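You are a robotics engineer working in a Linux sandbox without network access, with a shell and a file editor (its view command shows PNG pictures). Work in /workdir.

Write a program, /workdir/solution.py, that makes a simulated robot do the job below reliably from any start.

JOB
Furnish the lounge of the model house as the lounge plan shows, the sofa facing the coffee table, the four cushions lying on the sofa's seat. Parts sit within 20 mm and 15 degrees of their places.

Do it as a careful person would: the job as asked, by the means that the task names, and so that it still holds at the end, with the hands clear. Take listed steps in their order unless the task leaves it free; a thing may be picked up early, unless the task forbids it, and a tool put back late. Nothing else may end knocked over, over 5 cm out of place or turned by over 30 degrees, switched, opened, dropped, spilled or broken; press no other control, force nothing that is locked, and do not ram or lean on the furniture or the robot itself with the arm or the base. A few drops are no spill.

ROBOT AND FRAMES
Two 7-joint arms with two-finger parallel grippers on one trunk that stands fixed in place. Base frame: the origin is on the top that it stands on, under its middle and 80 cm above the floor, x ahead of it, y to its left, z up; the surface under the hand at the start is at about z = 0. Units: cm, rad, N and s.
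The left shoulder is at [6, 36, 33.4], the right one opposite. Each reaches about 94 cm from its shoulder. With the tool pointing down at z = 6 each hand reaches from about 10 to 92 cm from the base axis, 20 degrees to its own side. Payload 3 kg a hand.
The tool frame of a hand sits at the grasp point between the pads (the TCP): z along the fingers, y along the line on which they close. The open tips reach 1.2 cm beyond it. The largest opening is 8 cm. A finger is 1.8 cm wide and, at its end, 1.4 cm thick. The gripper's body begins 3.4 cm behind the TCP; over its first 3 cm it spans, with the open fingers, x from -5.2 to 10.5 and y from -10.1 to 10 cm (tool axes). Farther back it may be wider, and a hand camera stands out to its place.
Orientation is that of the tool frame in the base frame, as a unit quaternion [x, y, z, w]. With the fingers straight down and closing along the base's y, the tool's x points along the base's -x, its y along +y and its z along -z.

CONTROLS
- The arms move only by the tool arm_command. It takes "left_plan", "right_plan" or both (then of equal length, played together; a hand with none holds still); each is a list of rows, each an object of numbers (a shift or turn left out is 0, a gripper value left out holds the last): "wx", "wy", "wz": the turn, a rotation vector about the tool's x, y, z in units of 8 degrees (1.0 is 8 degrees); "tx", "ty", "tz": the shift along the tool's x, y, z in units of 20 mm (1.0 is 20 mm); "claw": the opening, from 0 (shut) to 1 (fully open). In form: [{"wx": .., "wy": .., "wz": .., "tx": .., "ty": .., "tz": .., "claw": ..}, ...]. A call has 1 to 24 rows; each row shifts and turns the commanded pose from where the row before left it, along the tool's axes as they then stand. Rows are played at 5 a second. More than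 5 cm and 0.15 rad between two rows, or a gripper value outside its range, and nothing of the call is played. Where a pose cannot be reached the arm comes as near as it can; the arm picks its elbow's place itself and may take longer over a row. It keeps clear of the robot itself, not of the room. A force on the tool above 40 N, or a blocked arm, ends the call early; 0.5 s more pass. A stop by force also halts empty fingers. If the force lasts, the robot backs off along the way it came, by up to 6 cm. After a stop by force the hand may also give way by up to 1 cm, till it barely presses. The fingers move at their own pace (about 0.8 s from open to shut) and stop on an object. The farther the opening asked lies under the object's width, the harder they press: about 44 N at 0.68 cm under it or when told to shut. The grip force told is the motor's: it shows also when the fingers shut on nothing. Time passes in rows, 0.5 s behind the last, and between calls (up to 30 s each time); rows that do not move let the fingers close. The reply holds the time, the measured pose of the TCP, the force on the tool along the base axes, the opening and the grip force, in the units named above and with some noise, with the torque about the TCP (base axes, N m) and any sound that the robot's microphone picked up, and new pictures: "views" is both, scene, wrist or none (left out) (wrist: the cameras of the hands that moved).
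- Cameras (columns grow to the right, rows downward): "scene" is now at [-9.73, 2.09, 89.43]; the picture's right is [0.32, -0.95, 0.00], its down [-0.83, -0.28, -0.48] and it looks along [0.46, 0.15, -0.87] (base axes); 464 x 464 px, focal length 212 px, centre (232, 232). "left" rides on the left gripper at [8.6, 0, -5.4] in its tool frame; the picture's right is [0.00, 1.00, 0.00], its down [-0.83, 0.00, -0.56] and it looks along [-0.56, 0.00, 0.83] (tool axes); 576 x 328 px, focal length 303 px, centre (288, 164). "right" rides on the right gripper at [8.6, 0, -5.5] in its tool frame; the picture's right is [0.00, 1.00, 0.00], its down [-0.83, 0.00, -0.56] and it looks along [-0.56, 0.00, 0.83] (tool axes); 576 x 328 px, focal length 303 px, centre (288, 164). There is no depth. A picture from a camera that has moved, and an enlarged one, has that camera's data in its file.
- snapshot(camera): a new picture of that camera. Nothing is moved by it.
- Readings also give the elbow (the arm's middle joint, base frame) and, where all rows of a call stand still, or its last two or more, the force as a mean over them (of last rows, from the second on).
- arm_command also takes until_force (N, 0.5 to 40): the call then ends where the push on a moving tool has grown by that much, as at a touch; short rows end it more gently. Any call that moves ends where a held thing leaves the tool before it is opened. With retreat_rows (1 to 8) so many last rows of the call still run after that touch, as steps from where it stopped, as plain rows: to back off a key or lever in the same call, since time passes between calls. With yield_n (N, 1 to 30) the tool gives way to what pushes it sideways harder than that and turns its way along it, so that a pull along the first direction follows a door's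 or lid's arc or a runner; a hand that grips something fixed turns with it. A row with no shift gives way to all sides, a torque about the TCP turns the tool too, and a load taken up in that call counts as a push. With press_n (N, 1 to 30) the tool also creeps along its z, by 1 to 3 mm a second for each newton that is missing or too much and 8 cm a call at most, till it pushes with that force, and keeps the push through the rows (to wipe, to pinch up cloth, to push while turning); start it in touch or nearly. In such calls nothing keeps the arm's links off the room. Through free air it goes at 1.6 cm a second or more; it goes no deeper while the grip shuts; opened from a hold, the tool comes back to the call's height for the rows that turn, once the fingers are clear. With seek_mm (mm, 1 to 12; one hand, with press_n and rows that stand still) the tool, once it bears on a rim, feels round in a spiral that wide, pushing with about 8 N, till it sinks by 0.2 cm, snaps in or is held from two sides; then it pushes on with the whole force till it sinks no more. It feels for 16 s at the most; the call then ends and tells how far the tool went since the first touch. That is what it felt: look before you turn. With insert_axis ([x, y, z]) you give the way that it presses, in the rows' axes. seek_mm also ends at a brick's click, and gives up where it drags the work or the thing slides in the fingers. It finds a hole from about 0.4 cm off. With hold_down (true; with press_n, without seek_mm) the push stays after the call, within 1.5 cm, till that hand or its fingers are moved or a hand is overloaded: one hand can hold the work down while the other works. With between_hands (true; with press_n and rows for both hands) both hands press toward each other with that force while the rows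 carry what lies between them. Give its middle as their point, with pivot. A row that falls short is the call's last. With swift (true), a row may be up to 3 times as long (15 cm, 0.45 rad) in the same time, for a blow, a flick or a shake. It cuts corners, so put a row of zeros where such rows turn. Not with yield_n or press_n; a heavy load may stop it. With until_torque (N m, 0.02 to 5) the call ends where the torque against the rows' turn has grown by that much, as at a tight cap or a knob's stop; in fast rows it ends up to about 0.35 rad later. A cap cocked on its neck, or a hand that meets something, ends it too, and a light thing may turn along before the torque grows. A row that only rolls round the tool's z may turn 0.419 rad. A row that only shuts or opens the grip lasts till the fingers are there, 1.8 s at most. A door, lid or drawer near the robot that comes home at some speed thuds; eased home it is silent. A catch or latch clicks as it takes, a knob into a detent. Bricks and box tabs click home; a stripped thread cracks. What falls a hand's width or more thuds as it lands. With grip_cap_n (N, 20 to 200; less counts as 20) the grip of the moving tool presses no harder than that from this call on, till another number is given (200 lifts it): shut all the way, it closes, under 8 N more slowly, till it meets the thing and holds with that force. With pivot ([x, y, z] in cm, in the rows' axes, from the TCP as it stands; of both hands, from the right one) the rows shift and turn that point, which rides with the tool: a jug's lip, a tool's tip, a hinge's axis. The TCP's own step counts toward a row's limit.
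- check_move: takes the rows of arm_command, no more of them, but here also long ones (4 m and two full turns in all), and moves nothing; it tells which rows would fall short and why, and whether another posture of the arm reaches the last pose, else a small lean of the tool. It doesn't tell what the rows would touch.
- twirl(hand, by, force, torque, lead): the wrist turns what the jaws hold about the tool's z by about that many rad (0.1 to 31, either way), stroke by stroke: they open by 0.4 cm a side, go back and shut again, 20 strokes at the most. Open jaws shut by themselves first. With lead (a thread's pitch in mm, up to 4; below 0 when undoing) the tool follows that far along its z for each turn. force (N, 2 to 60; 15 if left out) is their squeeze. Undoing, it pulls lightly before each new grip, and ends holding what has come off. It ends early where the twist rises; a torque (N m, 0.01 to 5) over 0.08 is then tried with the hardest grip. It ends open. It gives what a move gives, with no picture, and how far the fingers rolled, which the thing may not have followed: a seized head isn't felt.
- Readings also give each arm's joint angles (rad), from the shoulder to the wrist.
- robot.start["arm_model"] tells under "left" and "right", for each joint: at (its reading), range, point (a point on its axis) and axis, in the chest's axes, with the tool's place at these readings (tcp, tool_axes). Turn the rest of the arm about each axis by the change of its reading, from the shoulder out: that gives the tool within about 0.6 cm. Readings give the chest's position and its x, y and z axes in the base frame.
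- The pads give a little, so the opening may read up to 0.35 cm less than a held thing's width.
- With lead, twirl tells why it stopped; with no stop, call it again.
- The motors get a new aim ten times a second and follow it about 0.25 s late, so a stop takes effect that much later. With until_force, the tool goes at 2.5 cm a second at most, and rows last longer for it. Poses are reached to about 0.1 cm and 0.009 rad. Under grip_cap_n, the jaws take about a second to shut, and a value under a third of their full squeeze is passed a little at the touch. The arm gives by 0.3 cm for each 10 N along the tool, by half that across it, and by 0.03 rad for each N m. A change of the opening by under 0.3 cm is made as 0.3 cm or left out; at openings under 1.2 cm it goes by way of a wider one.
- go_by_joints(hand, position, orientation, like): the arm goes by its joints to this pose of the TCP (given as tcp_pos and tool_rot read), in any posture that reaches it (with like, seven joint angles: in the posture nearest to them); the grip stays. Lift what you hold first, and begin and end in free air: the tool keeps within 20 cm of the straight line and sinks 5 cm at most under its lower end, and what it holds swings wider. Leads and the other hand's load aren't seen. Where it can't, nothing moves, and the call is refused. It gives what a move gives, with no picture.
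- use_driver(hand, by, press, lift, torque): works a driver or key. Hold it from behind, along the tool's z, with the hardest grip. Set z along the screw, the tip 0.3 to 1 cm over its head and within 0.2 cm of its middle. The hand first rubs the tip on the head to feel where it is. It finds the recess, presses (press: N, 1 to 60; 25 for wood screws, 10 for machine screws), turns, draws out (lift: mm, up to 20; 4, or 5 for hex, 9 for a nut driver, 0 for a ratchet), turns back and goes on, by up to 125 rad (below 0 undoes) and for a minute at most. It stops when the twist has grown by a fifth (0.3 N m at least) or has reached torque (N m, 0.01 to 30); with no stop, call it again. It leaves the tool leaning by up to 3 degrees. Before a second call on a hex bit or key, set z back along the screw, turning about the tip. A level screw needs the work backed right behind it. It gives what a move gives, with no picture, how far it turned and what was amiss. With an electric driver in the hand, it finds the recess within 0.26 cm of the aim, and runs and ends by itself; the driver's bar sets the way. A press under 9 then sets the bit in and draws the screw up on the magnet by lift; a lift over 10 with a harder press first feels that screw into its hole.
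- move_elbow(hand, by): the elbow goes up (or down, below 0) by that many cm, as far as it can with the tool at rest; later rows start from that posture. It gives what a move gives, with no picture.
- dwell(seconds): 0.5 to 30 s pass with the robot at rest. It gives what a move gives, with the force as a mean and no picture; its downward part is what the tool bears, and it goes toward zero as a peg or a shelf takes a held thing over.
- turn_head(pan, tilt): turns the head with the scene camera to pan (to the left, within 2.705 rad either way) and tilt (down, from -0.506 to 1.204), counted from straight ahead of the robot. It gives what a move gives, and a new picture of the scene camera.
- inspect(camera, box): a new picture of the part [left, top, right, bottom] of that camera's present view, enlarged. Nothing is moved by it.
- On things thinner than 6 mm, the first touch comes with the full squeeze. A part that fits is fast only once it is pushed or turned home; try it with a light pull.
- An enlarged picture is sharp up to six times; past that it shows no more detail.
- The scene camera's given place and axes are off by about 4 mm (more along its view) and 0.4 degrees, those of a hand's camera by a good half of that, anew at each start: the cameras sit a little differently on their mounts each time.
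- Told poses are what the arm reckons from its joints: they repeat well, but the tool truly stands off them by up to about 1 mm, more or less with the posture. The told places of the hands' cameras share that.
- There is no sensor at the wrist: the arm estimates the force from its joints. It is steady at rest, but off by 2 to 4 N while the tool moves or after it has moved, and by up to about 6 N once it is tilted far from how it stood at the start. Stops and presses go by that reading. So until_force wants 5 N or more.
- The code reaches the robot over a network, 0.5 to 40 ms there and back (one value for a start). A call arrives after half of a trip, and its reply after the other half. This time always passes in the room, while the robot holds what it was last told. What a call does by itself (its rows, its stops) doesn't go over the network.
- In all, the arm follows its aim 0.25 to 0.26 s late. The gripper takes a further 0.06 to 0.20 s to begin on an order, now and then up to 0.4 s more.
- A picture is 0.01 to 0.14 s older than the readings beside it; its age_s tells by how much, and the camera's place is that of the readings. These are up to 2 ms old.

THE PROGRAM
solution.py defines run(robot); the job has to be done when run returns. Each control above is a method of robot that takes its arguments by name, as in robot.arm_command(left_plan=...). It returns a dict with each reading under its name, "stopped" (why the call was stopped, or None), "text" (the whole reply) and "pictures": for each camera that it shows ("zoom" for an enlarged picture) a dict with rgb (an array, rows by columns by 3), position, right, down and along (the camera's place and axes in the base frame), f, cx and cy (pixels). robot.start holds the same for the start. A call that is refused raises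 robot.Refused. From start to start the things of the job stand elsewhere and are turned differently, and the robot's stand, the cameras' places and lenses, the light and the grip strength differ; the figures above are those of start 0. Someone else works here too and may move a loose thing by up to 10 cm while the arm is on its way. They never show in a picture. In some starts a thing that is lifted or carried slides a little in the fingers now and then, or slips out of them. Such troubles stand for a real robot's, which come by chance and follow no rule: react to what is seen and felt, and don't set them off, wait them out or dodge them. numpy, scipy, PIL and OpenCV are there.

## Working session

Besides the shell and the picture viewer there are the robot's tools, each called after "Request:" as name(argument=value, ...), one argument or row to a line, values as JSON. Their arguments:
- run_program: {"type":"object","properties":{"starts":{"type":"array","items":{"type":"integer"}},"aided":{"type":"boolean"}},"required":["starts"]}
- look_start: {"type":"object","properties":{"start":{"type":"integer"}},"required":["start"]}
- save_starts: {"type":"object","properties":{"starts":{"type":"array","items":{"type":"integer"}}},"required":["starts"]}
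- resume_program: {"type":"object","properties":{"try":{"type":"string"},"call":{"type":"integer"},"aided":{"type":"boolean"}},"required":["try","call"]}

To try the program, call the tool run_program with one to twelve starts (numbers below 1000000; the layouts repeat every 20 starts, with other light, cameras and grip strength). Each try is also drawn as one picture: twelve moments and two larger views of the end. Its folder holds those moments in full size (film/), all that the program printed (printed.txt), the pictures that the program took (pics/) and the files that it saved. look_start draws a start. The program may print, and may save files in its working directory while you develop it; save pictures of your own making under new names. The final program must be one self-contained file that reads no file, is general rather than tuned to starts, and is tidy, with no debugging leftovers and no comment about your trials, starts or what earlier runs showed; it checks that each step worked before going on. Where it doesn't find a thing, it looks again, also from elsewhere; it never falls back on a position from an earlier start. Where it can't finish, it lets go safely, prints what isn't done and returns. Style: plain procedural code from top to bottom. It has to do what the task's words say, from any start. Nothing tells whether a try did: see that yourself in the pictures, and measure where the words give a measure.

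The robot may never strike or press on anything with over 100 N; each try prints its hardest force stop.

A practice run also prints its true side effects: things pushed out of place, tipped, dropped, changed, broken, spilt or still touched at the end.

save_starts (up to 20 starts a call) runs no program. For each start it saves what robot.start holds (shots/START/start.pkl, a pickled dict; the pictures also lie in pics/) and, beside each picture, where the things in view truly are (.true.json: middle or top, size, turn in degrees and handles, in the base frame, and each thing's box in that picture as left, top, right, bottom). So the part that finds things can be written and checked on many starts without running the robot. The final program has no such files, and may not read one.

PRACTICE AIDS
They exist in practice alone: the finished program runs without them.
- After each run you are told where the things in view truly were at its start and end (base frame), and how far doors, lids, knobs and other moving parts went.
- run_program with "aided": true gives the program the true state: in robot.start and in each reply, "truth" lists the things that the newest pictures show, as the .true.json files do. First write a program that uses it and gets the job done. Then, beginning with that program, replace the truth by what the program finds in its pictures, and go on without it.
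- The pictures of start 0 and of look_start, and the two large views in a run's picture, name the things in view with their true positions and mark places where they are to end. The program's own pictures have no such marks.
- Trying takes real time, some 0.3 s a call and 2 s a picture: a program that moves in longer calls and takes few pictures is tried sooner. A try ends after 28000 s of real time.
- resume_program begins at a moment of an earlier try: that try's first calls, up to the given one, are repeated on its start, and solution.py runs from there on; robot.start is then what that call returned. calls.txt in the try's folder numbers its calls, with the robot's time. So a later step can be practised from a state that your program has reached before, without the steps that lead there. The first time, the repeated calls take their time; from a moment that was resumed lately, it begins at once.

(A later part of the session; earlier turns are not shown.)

```bash
cd /workdir && wc -l src/*.py && cat src/g_work.py
```

```text
   90 src/a_base.py
  152 src/b_models.py
  164 src/c_see.py
   69 src/d_map.py
  148 src/e_move.py
  180 src/f_look.py
  257 src/g_work.py
 1060 total


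# ---------------------------------------------------------------- planning one move

def aim(part):
    """The pose to set a part down at: its spot on the plan, following what it stands on."""
    spot = part.spot + (0, part.nudge, 0)
    if part.base is None:
        return state.house @ pose(spot)
    base = state.parts[part.base]
    turn = wrap(yaw_of(base.pose) - yaw_of(state.house), 360 / base.kind.symmetry)
    return pose((*base.pose[:2, 3], 0), yaw_of(state.house) + turn) @ pose(spot - (*base.spot[:2], 0))


def in_place(part, slack=0.0):
    """Whether a part stands well within the job's limits; a slack of up to 1 comes nearer to them."""
    if part.pose is None or not supported(part):
        return False
    turn = wrap(yaw_of(part.pose) - yaw_of(state.house), 360 / part.kind.symmetry)
    return (distance(part.pose, state.house @ pose(part.spot)) < 1.45 + 0.35 * slack
            and distance(part.pose, aim(part)) < 0.7 + 0.5 * slack and lean_of(part.pose) < 10
            and abs(turn) < min(9 + 4 * slack, 40 * (1 + slack) / part.kind.radius))


def supported(part):
    """Whether what a part is to stand on is in its place."""
    return part.base is None or in_place(state.parts[part.base], 1)


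def grasps(part, source):
    """Tool poses that can take a part lying at a pose, and their costs."""
    kind = part.kind
    turn, pitch, offset = grid(kind.turns, range(-kind.pitch, kind.pitch + 1, 12), kind.offsets).T
    poses = source @ pose(np.column_stack([offset, 0 * offset, kind.grip + 0 * offset]), turn, pitch) @ DOWN
    foot = place(source, corners(kind.solids[0]))[:, 2].min()
    foot = max(foot, 0 if lean_of(source) < 45 else state.fixed[cells(source[:3, 3])])
    lift = np.maximum(0, foot + 0.03 - place(poses, corners((-0.9, 0.9, -2, 2, 1.2, 1.2)))[..., 2].min(1))
    usable = (abs(poses[:, 2, 1]) < 0.2) & (lean_of(poses) > 125)
    cost = (180 - lean_of(poses)) / 15 + abs(offset) / kind.radius * 3 + 5 * abs(poses[:, 2, 1])
    for failed in part.failed:
        cost += 6 * ((distance(poses, failed) < 0.8) & (angle_between(poses, failed) < 20))
    return raised(poses, lift)[usable], cost[usable]


def crowding(maps, poses, points):
    """A cost that grows as a body comes near the things on the map, and is 100 or more where it runs into them."""
    points = place(poses, points)
    index = cells(points)
    overlaps = np.array([np.maximum(heights[index] - points[..., 2], 0).max(-1) for heights in maps])
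    return (10, 3, 1.2, 0.5) @ np.minimum(overlaps[:4], 1.5) + 0.12 * overlaps[4] + 100 * (overlaps[0] > 1.2)


def plan_moves(part, source, targets, extra=0.0):
    """The ways to take a part from a pose to any of the targets, as (cost, hand, grasp pose, release pose)."""
    picks, costs = grasps(part, source)
    maps = [[widened(heights, margin) for margin in (0, 0.2, 0.5, 0.9, 1.4)] for heights in (height_map(part), height_map())]
    body = fill(HAND[:3], 1.0)
    body = np.vstack([body[(body[:, 2] > -6) | (body[:, 2] < -10.5) | (body[:, 0] < -5)], fill(HAND[3:], 3)])
    fingers = [fill(finger_solids(part.kind.width + gap), 0.4) for gap in (PICK_GAP, RELEASE_GAP)]
    costs = costs + crowding(maps[0], picks, fingers[0]) + 2 * crowding(maps[1], picks, body)
    kept = np.argsort(costs)[:120]
    picks, costs = picks[kept], costs[kept]
    drops = targets[:, None] @ np.linalg.inv(source) @ picks
    costs = costs + [crowding(maps[0], each, fingers[1]) + 2 * crowding(maps[0], each, body) for each in drops]
    costs += np.reshape(extra, (-1, 1))
    moves = []
    for hand in SIDE:
        total = costs + (180 - lean_of(drops)) / 15 + abs(twist(hand, picks)[0] - twist(hand, drops)[0]) / 250
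        total += sum(np.maximum(strain(hand, poses), strain(hand, raised(poses, 6))) for poses in (picks, drops))
        total += 0.5 * (distance(tool(hand), parking(hand)) < 3)
        moves += [(total[best, index], hand, picks[index], drops[best, index]) for index, best in enumerate(total.argmin(0))]
    return moves


def handover_poses(part):
    """Upright poses at a few free, level spots that both arms reach, from where a part can be taken anew."""
    spots = place(state.house, grid(np.arange(-28, 8, 1.0), np.arange(-62, -4, 1.0), [0]))
    spots[:, 2] = state.fixed[cells(spots)]
    heights = height_map(part)
    on_floor, on_bench = [cv2.distanceTransform(np.uint8(abs(heights - z) < 0.1), cv2.DIST_L2, 5) for z in (FLOOR, 0)]
    room = np.maximum(on_floor, on_bench)[cells(spots)] * CELL - part.kind.radius
    cost = sum(strain(hand, pose(spots + (0, 0, 8)) @ DOWN) for hand in SIDE) + 3 * ramp(room, 6, 0) + 1000 * (room < 0.5)
    cost += np.linalg.norm(spots - part.last_seen, axis=1) / 40
    chosen = []
    for _ in range(3):
        chosen.append(spots[np.argmin(cost)])
        cost += 2 * (np.linalg.norm(spots - chosen[-1], axis=1) < 6)
    return np.vstack([pose(spot, np.arange(0, 360 / part.kind.symmetry, 45)) for spot in chosen])


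def choose_move(part, limit):
    """The cheapest move under a limit that the robot can make, as (hand, grasp pose, release pose), or None.

    It goes straight to the part's place, or else to a spot where the other hand or another grasp can take the part.
    A part that has fallen over is first stood up at such a spot."""
    goals, stops = aim(part) @ pose(yaw=np.arange(0, 360, 360 / part.kind.symmetry)), handover_poses(part)
    if lean_of(part.pose) > 45:
        goals, stops = stops, stops @ pose(part.kind.rests[-1][0][:3, 3] - part.pose[:3, 3]) @ part.pose
    onward = [3 + min(move[0] for move in plan_moves(part, stop, goals)) for stop in stops]
    moves = plan_moves(part, part.pose, goals) + plan_moves(part, part.pose, stops, onward)
    for cost, hand, grasp, release in sorted(moves, key=lambda move: move[0])[:30]:
        if cost < limit:
            make_way(hand)
            there = route(hand, tool(hand), hover(part, grasp))
            on = route(hand, grasp, release, part, np.linalg.inv(part.pose) @ grasp)
            if reachable(hand, [*thinned(there, 10), grasp, *thinned(on, 11), release]):
                return hand, grasp, release
    return None


# ---------------------------------------------------------------- making one move

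def hover(part, grasp):
    return raised(grasp, 5 + 0.7 * part.kind.radius)


def holding(hand, part):
    return abs(opening(hand) - part.kind.width) < 0.55


def pick(part, hand, grasp):
    """Takes hold of a part after a last look at it. Returns the tool's pose in the part's frame, or None."""
    hold = np.linalg.inv(part.pose) @ grasp
    if not glide(hand, hover(part, grasp)):
        part.failed.append(grasp)
        return None
    seen = glance(hand, part, part.pose)
    if seen is None:
        return None
    note(part, seen)
    grasp = seen @ hold
    set_jaws(hand, part.kind.width + PICK_GAP)
    if follow(hand, [raised(grasp, tool(hand)[2, 3] - grasp[2, 3])]) and lower(hand, grasp) < 0.3:
        hold = np.linalg.inv(seen) @ tool(hand)
        set_jaws(hand, 0, part.kind.force)
        if holding(hand, part):
            return hold
    part.failed.append(grasp)
    withdraw(hand, part)
    return None


def withdraw(hand, part):
    """Opens the fingers a little and rises straight out of the way."""
    if opening(hand) < part.kind.width + RELEASE_GAP - 0.2:
        set_jaws(hand, max(opening(hand), part.kind.width - 0.1) + RELEASE_GAP)
    end = hover(part, tool(hand))
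    rise(hand, 2.5, 0.7)
    follow(hand, [end], 2)
    rise(hand, max(0, shortfall(widened(height_map(), 1), tool(hand), fill(finger_solids(8) + finger_solids(5), 0.7)) + 1))
    set_jaws(hand, 8)


def carry(part, hand, hold, target):
    """Carries a held part to above a target pose; True if it arrives in the fingers."""
    path = route(hand, tool(hand), target @ hold, part, hold)
    return rise(hand, 1.2, 0.5) and follow(hand, path, 2.0) and holding(hand, part)


def put_down(hand, part, hold):
    """Sets a part that can't be carried on down at the nearest free spot, or else where it is."""
    options = handover_poses(part)
    carry(part, hand, hold, options[np.argmin(angle_between(options @ hold, tool(hand)))])
    if holding(hand, part):
        lower(hand, raised(tool(hand), hold[2, 3] - tool(hand)[2, 3] - 0.3))


def move(part, hand, grasp, release):
    """One try at moving a part. Afterwards its pose is known again, or None if it has to be looked for."""
    target = release @ np.linalg.inv(grasp) @ part.pose
    hold = pick(part, hand, grasp)
    if hold is None:
        return
    release = target @ hold
    arrived = (carry(part, hand, hold, target) and follow(hand, [raised(release, tool(hand)[2, 3] - release[2, 3])], 1.0)
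               and lower(hand, raised(release, -0.3)) < 1.3)
    if holding(hand, part) and not arrived:
        put_down(hand, part, hold)
    resting = tool(hand) @ np.linalg.inv(hold)
    part.pose, part.last_seen = None, place(resting, [part.kind.key])[0]
    part.last_seen[2] = min(part.last_seen[2], 5)
    withdraw(hand, part)
    if distance(resting, target) < 1.5:
        seen = glance(hand, part, raised(resting, target[2, 3] - resting[2, 3]))
        if seen is not None:
            note(part, seen)


# ---------------------------------------------------------------- the job

def check_lounge():
    """Measures every part in the lounge anew."""
    views = scan(place(state.house, [(0, -10, 3)])[0], 1.4, 90)
    for part in state.parts.values():
        if part.pose is not None and distance(part.pose, state.house @ pose(part.spot)) < 5:
            fits = sightings(part, views, part.last_seen, 1.5)
            if fits:
                note(part, fits[0][0])
            if not in_place(part) or not fits:
                locate(part)


def furnish():
    """Moves the parts in the plan's order, then checks them all, and goes round again for what is amiss.

    A part that is hemmed in waits for a later round, when its neighbours may be gone."""
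    for limit, slack in ((10, 0), (20, 0), (90, 0.3), (90, 0.6), (90, 1)):
        for part in state.parts.values():
            for _ in range(4):
                if in_place(part, slack) or not supported(part) or not locate(part) or in_place(part, slack):
                    break
                chosen = choose_move(part, 90 if part.kind is SOFA else limit)
                if chosen is None:
                    break
                move(part, *chosen)
        check_lounge()
        if all(in_place(part, slack) for part in state.parts.values()):
            return


def let_go():
    """Sets down whatever a hand still holds, opens it and lifts it clear."""
    for hand in SIDE:
        if opening(hand) < 7.5:
            if state.readings[hand + "_grasp_force"] > 5:
                lower(hand, raised(tool(hand), 1.3 - tool(hand)[2, 3]))
                set_jaws(hand, opening(hand) + RELEASE_GAP)
            rise(hand, 10, 1)


def run(robot):
    state.robot, state.readings, state.random = robot, robot.start, np.random.default_rng(0)
    state.cameras, state.parked_joints, state.clutter = {}, {}, np.zeros((0, 3))
    state.parts = {name: SimpleNamespace(name=name, kind=kind, spot=np.array(spot), base=base, nudge=nudge, pose=None,
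                                         last_seen=None, failed=[], mistaken=[]) for name, kind, spot, base, nudge in PLAN}
    for hand in SIDE:
        rise(hand, 47 - tool(hand)[2, 3])
    for hand in SIDE:
        follow(hand, [parking(hand)])
        state.parked_joints[hand] = state.readings[hand + "_joint angles"]
        set_jaws(hand, 8)
        calibrate(hand)
    house = find_house()
    if house is None:
        print("Not done: the model house wasn't found, so nothing was moved.")
        return
    fix_house(house)
    try:
        survey(0)
        furnish()
        for hand in SIDE:
            park(hand)
    except robot.Refused as refusal:
        print("The robot refused a command:", refusal)
        let_go()
    left = [part.name for part in state.parts.values() if not in_place(part, 1)]
    print("Not done: " + ", ".join(left) if left else "The lounge is furnished as the plan shows.")
```

```bash
cd /workdir && cat src/a_base.py src/b_models.py
```

```text
"""Furnishes the lounge of the model house as the lounge plan shows.

Lengths are in cm and angles in degrees. A pose is a 4 x 4 matrix in the robot's base frame.
"""
from types import SimpleNamespace

import cv2
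import numpy as np
from scipy.ndimage import maximum_filter1d
from scipy.spatial import cKDTree
from scipy.spatial.transform import Rotation


# ---------------------------------------------------------------- geometry

def pose(position=(0, 0, 0), yaw=0.0, pitch=0.0, roll=0.0):
    """Poses from positions and angles; all arguments broadcast."""
    position = np.asarray(position, float)
    yaw, pitch, roll, _ = np.broadcast_arrays(yaw, pitch, roll, position[..., 0])
    angles = np.radians(np.stack([yaw, pitch, roll], -1).reshape(-1, 3))
    result = np.tile(np.eye(4), yaw.shape + (1, 1))
    result[..., :3, :3] = Rotation.from_euler("ZYX", angles).as_matrix().reshape(yaw.shape + (3, 3))
    result[..., :3, 3] = position
    return result


def place(poses, points):
    """The points of a body at each of its poses."""
    return np.asarray(points, float) @ np.swapaxes(poses[..., :3, :3], -1, -2) + poses[..., None, :3, 3]


def raised(poses, height):
    return pose(np.multiply.outer(height, (0, 0, 1))) @ poses


def wrap(angle, period=360):
    return (angle + period / 2) % period - period / 2


def yaw_of(poses):
    return np.degrees(np.arctan2(-poses[..., 0, 1], poses[..., 1, 1]))


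def lean_of(poses):
    """The angle between a pose's z axis and straight up."""
    return np.degrees(np.arccos(np.clip(poses[..., 2, 2], -1, 1)))


def distance(a, b):
    return np.linalg.norm(a[..., :3, 3] - b[..., :3, 3], axis=-1)


def angle_between(a, b):
    return np.degrees(np.arccos(np.clip(((a[..., :3, :3] * b[..., :3, :3]).sum((-1, -2)) - 1) / 2, -1, 1)))


def ramp(value, low, high):
    """0 at low, 1 at high, straight between."""
    return np.clip((value - low) / (high - low), 0, 1)


def grid(*axes):
    return np.stack(np.meshgrid(*axes, indexing="ij"), -1).reshape(-1, len(axes)).astype(float)


def corners(box):
    """Boxes are given as (x0, x1, y0, y1, z0, z1)."""
    return grid(*np.reshape(box, (3, 2)))


def fill(boxes, spacing):
    return np.vstack([grid(*[np.linspace(low, high, int(np.ceil((high - low) / spacing)) + 1)
                             for low, high in np.reshape(box, (3, 2))]) for box in boxes])


def edges(chain, count):
    """Samples (point, direction) along a chain of straight edges, count to each."""
    chain, share = np.array(chain, float), (np.arange(count)[:, None] + 0.5) / count
    return np.vstack([np.hstack([a + share * (b - a), np.tile((b - a) / np.linalg.norm(b - a), (count, 1))])
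                      for a, b in zip(chain, chain[1:])])


def rectangle(x0, x1, y0, y1, z, count):
    return edges([(x0, y0, z), (x1, y0, z), (x1, y1, z), (x0, y1, z), (x0, y0, z)], count)


def circle(radius, z, count):
    angle = np.linspace(0, 2 * np.pi, count, endpoint=False)
    cos, sin = np.cos(angle), np.sin(angle)
    return np.stack([radius * cos, radius * sin, np.full(count, z), -sin, cos, np.zeros(count)], 1)


# ---------------------------------------------------------------- the shapes of the hand, the house and the parts
# A model is what a camera sees of a thing: a list of features (colour class or None for edges, weight, samples).
# Solids are the boxes that it fills. A thing's frame lies under its middle, with x along a part's length.

def finger_model():
    lines = np.vstack([edges([(0.9, 4.05, 0.93), (0.9, 4.85, 0.93)], 8),
                       edges([(0.9, 4.95, 0.8), (0.9, 4.95, -0.5)], 8),
                       edges([(0.9, 4.8, -0.62), (0.9, 4.3, -1.14)], 4),
                       edges([(0.9, 5.45, 0.8), (0.9, 5.45, -0.5)], 4)])
    pad = fill([(0.9, 0.9, 3.9, 4.7, -0.5, 0.7)], 0.4)
    return [("dark", 0.3, np.vstack([pad, pad * [1, -1, 1]])),
            (None, 0.7, np.vstack([lines, lines * [1, -1, 1, 1, -1, 1]]))]


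def finger_solids(opening):
    return [(-half, half, *sorted((side * opening / 2, side * (opening / 2 + thick))), back, front)
            for side in (1, -1)
            for half, thick, back, front in ((0.9, 1.4, -0.7, 1.2), (1.1, 2.0, -1.7, -0.7), (1.3, 2.7, -3.4, -1.7))]


def house_model():
    return [("wood", 0.3, fill([(-19.3, -19.3, -35, 10, 1.2, 1.2), (-19, 4, -35.3, -35.3, 1.2, 1.2)], 2)),
            ("not wood", 0.15, fill([(-22.5, -22.5, -35, 10, 0, 0)], 2)),
            ("grey", 0.15, fill([(-15.2, -11.7, -30.8, -25.9, 9.1, 9.1)], 1.2)),
            (None, 0.4, edges([(-20, 10, 1.2), (-20, -36, 1.2), (10, -36, 1.2)], 24)),
            (None, 0.15, rectangle(-15.74, -11.15, -31.3, -25.4, 9.1, 6))]


def sofa_model():
    arms = [np.vstack([edges([(x, 2.6, 3.7), (x, -2.2, 3.7)], 5) for x in (9.65 * side, 9.25 * side)]) for side in (1, -1)]
    seams = np.vstack([edges([(0, 2.6, 2.1), (0, -1.2, 2.1)], 8), edges([(0, -1.7, 3.75), (0, -2.8, 3.75)], 3)])
    back = np.vstack([edges([(-8, y, 3.7), (8, y, 3.7)], 8) for y in (-1.6, -2.3, -2.85)])
    return [("grey", 0.3, fill([(-9, 9, -2.3, 2.3, 3, 3)], 2.3)), (None, 0.15, arms[0]), (None, 0.15, arms[1]),
            (None, 0.12, seams), (None, 0.2, back), (None, 0.08, edges([(-8, 2.8, 2), (8, 2.8, 2)], 8))]


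def top_model(colour, weight, x, y, z):
    """A level rectangle of one colour, reaching x and y to either side."""
    return [(colour, weight, grid(np.linspace(0.3 - x, x - 0.3, 5), np.linspace(0.3 - y, y - 0.3, 3), [z]))] + [
        (None, 0.2, side) for side in np.split(rectangle(-x, x, -y, y, z, 9), 4)]


def edgewise_cushion_model():
    lens = [(0, -1, 0.4), (0, -0.6, 0.68), (0, 0, 0.79), (0, 0.6, 0.68), (0, 1, 0.4)]
    round_it = grid([0], (-0.8, 0, 0.8), (-0.4, 1.2)), grid([0], (-1.4, 1.4), (0.3, 0.5))
    return [("grey", 0.3, fill([(0, 0, -0.6, 0.6, 0.3, 0.5)], 0.3)), (None, 0.2, edges(lens, 3)),
            (None, 0.2, edges(np.multiply(lens, (1, 1, -1)) + (0, 0, 0.8), 3))] + [("not grey", 0.15, each) for each in round_it]


def lamp_model():
    return [("dark", 0.2, np.vstack([circle(0.75, 0.5, 10), circle(0.35, 0.5, 5)])),
            ("not dark", 0.1, circle(1.8, 0, 12)),
            ("white", 0.04, fill([(-1.33, -1.17, 0.19, 0.35, 0.45, 0.45)], 0.2)),
            (None, 0.03, rectangle(-1.42, -1.05, 0.08, 0.46, 0.5, 2)),
            (None, 0.25, circle(1.05, 0.42, 20)), (None, 0.25, circle(0.77, 8.33, 16)), (None, 0.13, circle(1.1, 6.4, 16))]


def fallen_lamp_model():
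    return [("dark", 0.15, grid([-0.3], np.linspace(-0.8, 0.8, 5), [0.25])),
            ("not dark", 0.15, grid([0], (-0.6, 0.6), np.linspace(1.5, 5.5, 5))),
            ("not dark", 0.08, grid([0], (-1.6, 1.6), [0.25])),
            ("pale", 0.15, grid([-0.6], (-0.5, 0, 0.5), (6.8, 7.4, 8))),
            (None, 0.2, edges([(0, 0, 1), (0, 0, 6)], 15)),
            (None, 0.12, np.vstack([circle(1.05, z, 16)[5:12] for z in (0, 0.48)])),
            (None, 0.1, np.vstack([edges([(0, 1.1 * side, 6.4), (0, 0.77 * side, 8.33)], 6) for side in (1, -1)])),
            (None, 0.1, np.vstack([circle(1.1, 6.4, 16)[5:12], circle(0.77, 8.33, 16)[5:12]]))]


def palm_model():
    blade = np.vstack([circle(0.3, 0, 8), circle(0.12, 0, 3)])[:, [2, 0, 1]]
    stems = ((0, 0.3, 1.62, 10), (72, 0.7, 1.37, 45), (146, 0.5, 1.52, 30), (220, 0.62, 1.6, 40), (286, 0.66, 1.53, 43))
    leaves = [place(pose(yaw=turn) @ pose((out, 0, z), pitch=lean), blade) for turn, out, z, lean in stems]
    return [("leaf", 0.55, np.vstack(leaves)), ("not leaf", 0.3, circle(1.6, 1.5, 12)),
            ("dark", 0.07, circle(0.2, 0.55, 6)), (None, 0.08, circle(0.4, 0.6, 12))]


def fallen_palm_model():
    sides = np.vstack([edges([(0, 0.33 * side, 0), (0, 0.42 * side, 0.6)], 4) for side in (1, -1)])
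    return [("leaf", 0.4, grid([0], (-0.55, 0, 0.55), (1.25, 1.5, 1.75))),
            ("not leaf", 0.2, circle(1.5, 0, 12)[:, [2, 0, 1]] + (0, 0, 1.4)),
            ("grey", 0.25, grid([-0.25], (-0.18, 0, 0.18), (0.15, 0.4))),
            (None, 0.15, np.vstack([sides, circle(0.33, 0, 12)[4:9]]))]


DOWN = pose(pitch=180)
HAND = [(-2.3, 2.3, -10.3, 10.3, -11, -3.4), (-5.4, -2, -2, 2, -9, -4.3), (2, 11, -2.3, 2.3, -11, -4.8),
        (-5.5, 5.5, -5.5, 5.5, -26, -11)]
HAND_POINTS = np.vstack([fill(HAND[:3], 5)] + [circle(5.5, z, 8)[:, :3] for z in (-12, -20, -28)])
PICK_GAP, RELEASE_GAP = 0.9, 0.55
BLUE_TINT = 0.085
SIDE = {"left": 1, "right": -1}
SHOULDER = np.array([6, 36, 33.4])

FLOOR = 1.2
HOUSE_SOLIDS = [(-20, 20, -36, 36, 0, FLOOR),
                (9.95, 17, -6.7, 0.1, 0, 2.9), (10.33, 17, -14.1, 7.35, 0, 2.9),  # hearth
                (11.2, 17, -6.5, -0.2, 0, 7), (12.5, 18.5, -12.2, 5.5, 0, 13.5),  # mantle, fireplace
                (12.5, 18.3, -6.4, -0.26, 0, 41.2),  # chimney
                (16.1, 17.1, -34, 34, 0, 7), (6, 17, -34.5, -33, 0, 7), (6, 17, 33, 34.5, 0, 7),  # walls
                (13.4, 18.5, -33.5, -26.9, 0, 19.5), (13.4, 18.5, 24, 33.5, 0, 19.5),  # back pillars
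                (-15.74, -11.15, -31.3, -25.4, 0, 9.1),  # front pillar
                (-10, 5.6, 13, 24, 0, 5.7),  # dining set
                (-15, 60, -150, -80, 0, 30), (-25, 60, 50, 150, 0, 42), (27, 60, -80, 50, 0, 42)]  # the workshop round it

# rests: the ways a kind of part stands or lies, each with its model. least: the score that a close look must reach.
# key: the point that the camera aims at. symmetry: how many turns about z look alike. grip: the grasp point's height.
# turns, offsets, pitch: the grasps allowed. force: the grip's limit in N.
ROUND = range(0, 360, 15)
SOFA = SimpleNamespace(
    rests=[(pose(), sofa_model())], least=0.68, key=(0, 0, 3), symmetry=1, radius=10.1,
    solids=[(-9.7, 9.7, -2.9, 2.9, 0, 2.1), (-9.7, 9.7, -2.9, -1.6, 0, 3.9),
            (-9.7, -8.3, -2.9, 2.9, 0, 3.9), (8.3, 9.7, -2.9, 2.9, 0, 3.9)],
    grip=1.9, width=5.8, turns=(0, 180), offsets=(0, -2, 2, -4, 4), pitch=24, force=40)
COFFEE_TABLE = SimpleNamespace(
    rests=[(pose(), top_model("wood", 0.1, 3.4, 1.9, 2.1))], least=0.6, key=(0, 0, 2.1), symmetry=2, radius=3.9,
    solids=[(-3.4, 3.4, -1.9, 1.9, 0, 2.1)],
    grip=2.0, width=3.8, turns=(0, 180), offsets=(0, -1, 1, -2, 2), pitch=24, force=30)
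CONSOLE = SimpleNamespace(
    rests=[(pose(), top_model("wood", 0.1, 6.2, 1.2, 3.7))], least=0.58, key=(0, 0, 3.7), symmetry=2, radius=6.3,
    solids=[(-6.2, 6.2, -1.2, 1.2, 0, 3.7)],
    grip=3.6, width=2.4, turns=(0, 180), offsets=(0, -1, 1, -2, 2, -3.5, 3.5), pitch=24, force=30)
CUSHION = SimpleNamespace(
    rests=[(pose(), top_model("grey", 0.3, 1, 1, 0.42)), (pose((0, 0, 1.05), pitch=90), edgewise_cushion_model())],
    least=0.58, key=(0, 0, 0.6), symmetry=4, radius=1.4,
    solids=[(-1.05, 1.05, -1.05, 1.05, 0, 0.8)],
    grip=1.23, width=2.0, turns=(0, 90, 180, 270), offsets=(0, -0.5, 0.5), pitch=48, force=20)
LAMP = SimpleNamespace(
    rests=[(pose(), lamp_model()), (pose((0, 0, 1.1), pitch=90), fallen_lamp_model())],
    least=0.55, key=(0, 0, 3.5), symmetry=1, radius=1.1,
    solids=[(-1.45, 1.05, -1.05, 1.05, 0, 0.5), (-0.2, 0.2, -0.2, 0.2, 0, 7), (-1.1, 1.1, -1.1, 1.1, 6.3, 8.35)],
    grip=7.2, width=2.15, turns=ROUND, offsets=(0,), pitch=84, force=20)
PALM = SimpleNamespace(
    rests=[(pose(), palm_model()), (pose((0, 0, 0.36), pitch=75), fallen_palm_model())],
    least=0.58, key=(0, 0, 1.5), symmetry=1, radius=1.0,
    solids=[(-0.45, 0.45, -0.45, 0.45, 0, 1), (-0.9, 0.6, -1.05, 1.05, 1, 2.1)],
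    grip=1.35, width=2.0, turns=ROUND, offsets=(0,), pitch=84, force=20)

# The lounge plan in the house's frame, in the order of work: name, kind, spot, what it stands on, and the few
# millimetres toward the coffee table by which it is set off its spot to leave room for a finger.
PLAN = [("lamp", LAMP, (9.25, -16.8, FLOOR), None, 0),
        ("sofa", SOFA, (-1.0, -10.5, FLOOR), None, 0.3),
        ("back blue cushion", CUSHION, (4.8, -9.78, FLOOR + 2.1), "sofa", 0.7),
        ("back grey cushion", CUSHION, (1.0, -9.78, FLOOR + 2.1), "sofa", 0.7),
        ("front grey cushion", CUSHION, (-3.0, -9.78, FLOOR + 2.1), "sofa", 0.7),
        ("front blue cushion", CUSHION, (-6.8, -9.78, FLOOR + 2.1), "sofa", 0.7),
        ("console", CONSOLE, (-1.0, -15.55, FLOOR), None, -0.85),
        ("palm", PALM, (2.5, -15.6, FLOOR + 3.7), "console", 0.05),
        ("coffee table", COFFEE_TABLE, (-1.0, -1.8, FLOOR), None, 0)]

state = SimpleNamespace()
```

```bash
cd /workdir && cat src/c_see.py src/d_map.py
```

```text
# ---------------------------------------------------------------- matching models to pictures

def blur(image, sigma):
    return cv2.GaussianBlur(image, (0, 0), sigma)


def project(view, points):
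    image = points @ view.matrix[:, :3].T + view.matrix[:, 3]
    return image[..., :2] / np.maximum(image[..., 2:], 0.5)


def white_balance(picture):
    """The gains that take a camera's colour cast out: the bluest surfaces in a wide view of the workshop are grey."""
    pixels = blur(picture["rgb"].astype(np.float32), 2).reshape(-1, 3)
    pixels = pixels[(pixels.max(1) < 230) & (pixels.min(1) > 40)]
    shares = pixels / pixels.mean(1, keepdims=True)
    cool = shares[:, 2] - shares[:, 0]
    return np.clip(1 / np.median(shares[cool > np.percentile(cool, 80)], 0), 0.8, 1.25)


def make_view(picture, camera, hidden):
    """A picture with its projection and its colour classes; hidden lists bodies to mask."""
    axes = np.array([picture["right"], picture["down"], picture["along"]], float)
    eye = np.array(picture["position"], float) + camera.shift @ axes
    lens = np.array([[picture["f"], 0, picture["cx"] - 0.5], [0, picture["f"], picture["cy"] - 0.5], [0, 0, 1]])
    view = SimpleNamespace(eye=eye, axes=axes, f=picture["f"], matrix=lens @ np.column_stack([axes, -axes @ eye]),
                           log=np.log(blur(np.float32(picture["rgb"] * camera.gains), 0.7) + 20), layers={})
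    view.free = np.ones(view.log.shape[:2], np.float32)
    for body in hidden:
        cv2.fillConvexPoly(view.free, cv2.convexHull(np.int32(project(view, body))), 0)
    red, green, blue = cv2.split(blur(view.log, 0.6))
    view.tint, greenness = blue - red, green - (red + blue) / 2
    light = np.exp(np.maximum(red, blue)) - 20
    relative = light / np.percentile(light, 75)
    view.colours = {
        "grey": ramp(view.tint, -0.2, -0.08) * ramp(abs(greenness), 0.11, 0.06) * ramp(light, 245, 225),
        "wood": ramp(view.tint, -0.3, -0.6) * ramp(greenness, -0.1, -0.03) * ramp(red - green, 0.12, 0.22),
        "leaf": ramp(green - red + 0.35 * (green - blue), 0.05, 0.17) * ramp(view.tint, -0.1, -0.25),
        "dark": ramp(relative, 0.55, 0.3),
        "pale": ramp(relative, 0.55, 0.75) * ramp(view.tint, -0.33, -0.2),
        "white": ramp(blue - blur(blue, 5), 0, 0.3) * ramp(view.tint - blur(view.tint, 12), -0.05, 0.15)}
    return view


def layer(view, colour, sigma):
    """One colour class, or for None the edges' direction as a doubled angle, blurred by about sigma pixels."""
    sigma = 0.7 * 2 ** round(np.log2(max(1, sigma / 0.7)))
    if (colour, sigma) not in view.layers:
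        if colour:
            found = blur(view.colours[colour.split()[-1]], sigma)
            found = (1 - found if colour.startswith("not") else found) * view.free
        else:
            channels = cv2.transform(view.log, np.array([[0.58, 0.58, 0.58], [-1.5, 0, 1.5], [-2, 4, -2]]))
            dx, dy = [cv2.Sobel(channels, -1, order, 1 - order, scale=1 / 8) for order in (1, 0)]
            xx, yy, xy = [np.einsum("ijk,ijk->ij", a, b) for a, b in ((dx, dx), (dy, dy), (dx, dy))]
            gain = view.free / (0.7 * blur(xx + yy, sigma) + 0.5 * blur(xx + yy, 3 * sigma) + 4e-4 / sigma)
            found = cv2.merge([blur(xx - yy, sigma) * gain, blur(2 * xy, sigma) * gain])
        view.layers[colour, sigma] = found
    return view.layers[colour, sigma]


def match(model, poses, views, tolerance):
    """How well the views show all of a model's features at each pose, up to about 1; tolerance is the blur in cm."""
    if len(poses) > 6000:
        return np.concatenate([match(model, some, views, tolerance) for some in np.array_split(poses, 4)])
    score = np.zeros(len(poses))
    matrices = [(view.matrix @ poses).astype(np.float32).reshape(-1, 4) for view in views]
    for colour, weight, samples in model:
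        total, seen = 0.0, 0.0
        points = np.float32(np.vstack([samples[:, :3].T, np.ones(len(samples))]))
        for view, matrix in zip(views, matrices):
            u, v, depth = (matrix @ points).reshape(len(poses), 3, -1).transpose(1, 0, 2)
            depth = np.maximum(depth, 0.5)
            u, v = u / depth, v / depth
            found = cv2.remap(layer(view, colour, tolerance * view.f / np.median(depth[:, 0])), u, v, cv2.INTER_LINEAR)
            if not colour:
                du, dv, dw = (matrix[:, :3] @ np.float32(samples[:, 3:].T)).reshape(len(poses), 3, -1).transpose(1, 0, 2)
                du, dv = du - u * dw, dv - v * dw
                found = ((dv * dv - du * du) * found[..., 0] - 2 * du * dv * found[..., 1]) / (du * du + dv * dv + 1e-6)
            total, seen = total + found.sum(1), seen + cv2.remap(view.free, u, v, cv2.INTER_NEAREST).sum(1)
        unseen = np.maximum(0, 0.4 * len(views) * len(samples) - seen)
        support = (total + 0.3 * unseen) / (seen + unseen)
        score += weight * np.log(0.15 + np.maximum(support, 0.1 * support))
    return np.exp(score / sum(weight for _, weight, _ in model)) - 0.15


def refine(model, poses, views, tolerance, spread, pivot=(0, 0, 0)):
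    """The best (pose, score) of a narrowing random search round the poses; spread is (xy, z, yaw, lean)."""
    spread, pivot = np.repeat(spread, (2, 1, 1, 2)), np.array(pivot, float)
    for stage in range(10):
        scale = 0.7 ** stage
        best = poses[np.argsort(-match(model, poses, views, tolerance * scale))[:max(3, 24 >> stage)]]
        noise = state.random.normal(size=(400, 6)) * spread * scale * (state.random.random((400, 6)) < 0.7)
        noise[:len(best)] = 0
        poses = best[np.arange(400) % len(best)]
        middle = place(poses, [pivot])[:, 0]
        poses = pose(middle + noise[:, :3], *noise[:, 3:].T) @ pose(-middle) @ poses
    best = poses[np.argmax(match(model, poses, views, 0.03))]
    return best, match(model, best[None], views, 0.05)[0]


def model_of(kind, lying_at):
    return kind.rests[-1 if lean_of(lying_at) > 45 else 0][1]


def search(kind, views, spots, count=1):
    """The best fits (pose, score) of a kind of part that stands or lies at any of the spots, best first."""
    fits = []
    for index, (rest, model) in enumerate(kind.rests):
        colour, _, samples = model[0]
        key = place(rest, samples[:, :3]).mean(0)
        keyed = spots[match([(colour, 1, key[None] * (0, 0, 1))], pose(spots), views, 0.3) > 0.25 * (colour != "wood")]
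        if not len(keyed):
            continue
        rough, poses = [(shade, weight, points[::2]) for shade, weight, points in model], []
        size = max(abs(place(rest, corners(box))[:, :2] - key[:2]).max() for box in kind.solids)
        for turn in np.arange(0, 360 if index else 360 / kind.symmetry, min(24, np.degrees(0.35 / size))):
            seeds = np.tile(pose(yaw=turn) @ pose(-key * (1, 1, 0)) @ rest, (len(keyed), 1, 1))
            seeds[:, :3, 3] += keyed
            poses.append(seeds[np.argsort(-match(rough, seeds, views[:3], 0.18))[:200]])
        poses = np.vstack(poses)
        poses = poses[np.argsort(-match(model, poses, views, 0.15))]
        for _ in range(count + 3):
            if len(poses):
                alike = distance(poses, poses[0]) < 1.5
                spread = (0.15, 0, 15 / size, 1.5 * (kind is LAMP))
                fits.append(refine(model, poses[alike][:60], views, 0.15, spread, samples[:, :3].mean(0)))
                poses = poses[~alike]
    return sorted(fits, key=lambda fit: -fit[1])


def stereo(views):
    """Points on the edges and patterns of the first view, from a sweep of level planes through all the views."""
    details = [view.log - blur(view.log, 2.0) for view in views]
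    size = details[0].shape[1::-1]

    def dot(a, b):
        return cv2.blur(cv2.transform(cv2.multiply(a, b), np.ones((1, 3))), (5, 5))

    def plane(view, z):
        return view.matrix @ [[1, 0, 0], [0, 1, 0], [0, 0, z], [0, 0, 1]]

    energy = dot(details[0], details[0])
    rows, columns = np.nonzero((energy > 4e-4) & ((details[0] ** 2).sum(2) > 0.5 * energy)
                               & (cv2.erode(views[0].free, np.ones((11, 11))) > 0))
    step = 90 / views[0].f
    levels = np.arange(-0.6, 11, step)
    score = np.zeros((len(levels), len(rows)), np.float32)
    for view, detail in zip(views[1:], details[1:]):
        detail = detail * cv2.erode(view.free, np.ones((7, 7)))[..., None]
        for index, z in enumerate(levels):
            other = cv2.warpPerspective(detail, plane(views[0], z) @ np.linalg.inv(plane(view, z)), size)
            score[index] += (2 * dot(details[0], other) / (energy + dot(other, other) + 2e-4))[rows, columns]
    score /= len(views) - 1
    best = np.clip(score.argmax(0), 1, len(levels) - 2)
    below, peak, above = [score[best + offset, np.arange(len(rows))] for offset in (-1, 0, 1)]
    rival = np.where(abs(np.arange(len(levels))[:, None] - best) > 6, score, -1).max(0)
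    sure = (peak > 0.7) & (peak > rival + 0.15)
    z = levels[best] + step * np.clip((above - below) / np.maximum(4 * peak - 2 * (above + below), 1e-3), -1, 1)
    rays = np.column_stack([columns, rows, np.ones(len(rows))]) @ np.linalg.inv(views[0].matrix[:, :3]).T
    points = (views[0].eye + rays * ((z - views[0].eye[2]) / rays[:, 2])[:, None])[sure]
    return points[cKDTree(points).query(points, 8)[0][:, -1] < 110 / views[0].f]


# ---------------------------------------------------------------- the height map

CELL, MAP_ORIGIN, MAP_SHAPE = 0.2, np.array([-10, -90]), (550, 1050)


def cells(points):
    index = np.int32((points[..., :2] - MAP_ORIGIN) / CELL)
    return np.clip(index[..., 0], 0, MAP_SHAPE[0] - 1), np.clip(index[..., 1], 0, MAP_SHAPE[1] - 1)


def stamp(heights, body, solids):
    for box in solids:
        points = place(body, corners(box))
        outline = cv2.convexHull(np.int32(((points[:, :2] - MAP_ORIGIN) / CELL - 0.5) * 16)[:, ::-1].copy())
        np.maximum(heights, cv2.fillConvexPoly(np.zeros_like(heights), outline, points[:, 2].max(), 8, 4), out=heights)


def height_map(without=None, clutter=True):
    """How high things stand: the house, the parts but one, and what else was seen on the bench."""
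    heights = state.fixed.copy()
    for part in state.parts.values():
        if part.pose is not None and part is not without:
            stamp(heights, part.pose, part.kind.solids)
    if clutter:
        np.maximum.at(heights, cells(state.clutter), state.clutter[:, 2])
    return heights


def widened(heights, margin):
    reach = np.arange(-int(margin / CELL + 0.01), int(margin / CELL + 0.01) + 1) * CELL
    return cv2.dilate(heights, np.uint8(np.hypot(reach[:, None], reach) <= margin + 0.03))


def shortfall(heights, poses, points):
    """How far a body would have to rise from each pose to be clear of the map."""
    points = place(poses, points)
    return (heights[cells(points)] - points[..., 2]).max(-1)


def inside(points, body, solids, margin):
    local = place(np.linalg.inv(body), points)
    return np.any([((local > np.array(box[::2]) - margin) & (local < np.array(box[1::2]) + margin)).all(1)
                   for box in solids], 0)


def in_view(view, points, border=20):
    u, v = np.int32(project(view, points)).T
    rows, columns = view.free.shape
    framed = (u > border) & (u < columns - border) & (v > border) & (v < rows - border)
    return framed & (view.free[np.clip(v, 0, rows - 1), np.clip(u, 0, columns - 1)] > 0)


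def map_clutter(views):
    """Replaces what the views cover of the bench by what they show."""
    points = stereo(views)
    points = points[(points[:, 2] > 0.25) & ~inside(points, state.house, [(-20, 20, -36, 36, 0, 45)], 0.5)]
    covered = np.all([in_view(view, state.clutter) for view in views], 0)
    state.clutter = np.vstack([state.clutter[~covered], points])
    for part in state.parts.values():
        if part.pose is not None:
            note(part, part.pose)


def note(part, found):
    """Records where a part is, and takes it out of the clutter."""
    part.pose, part.last_seen = found, place(found, [part.kind.key])[0]
    state.clutter = state.clutter[~inside(state.clutter, found, part.kind.solids, 0.45)]
```

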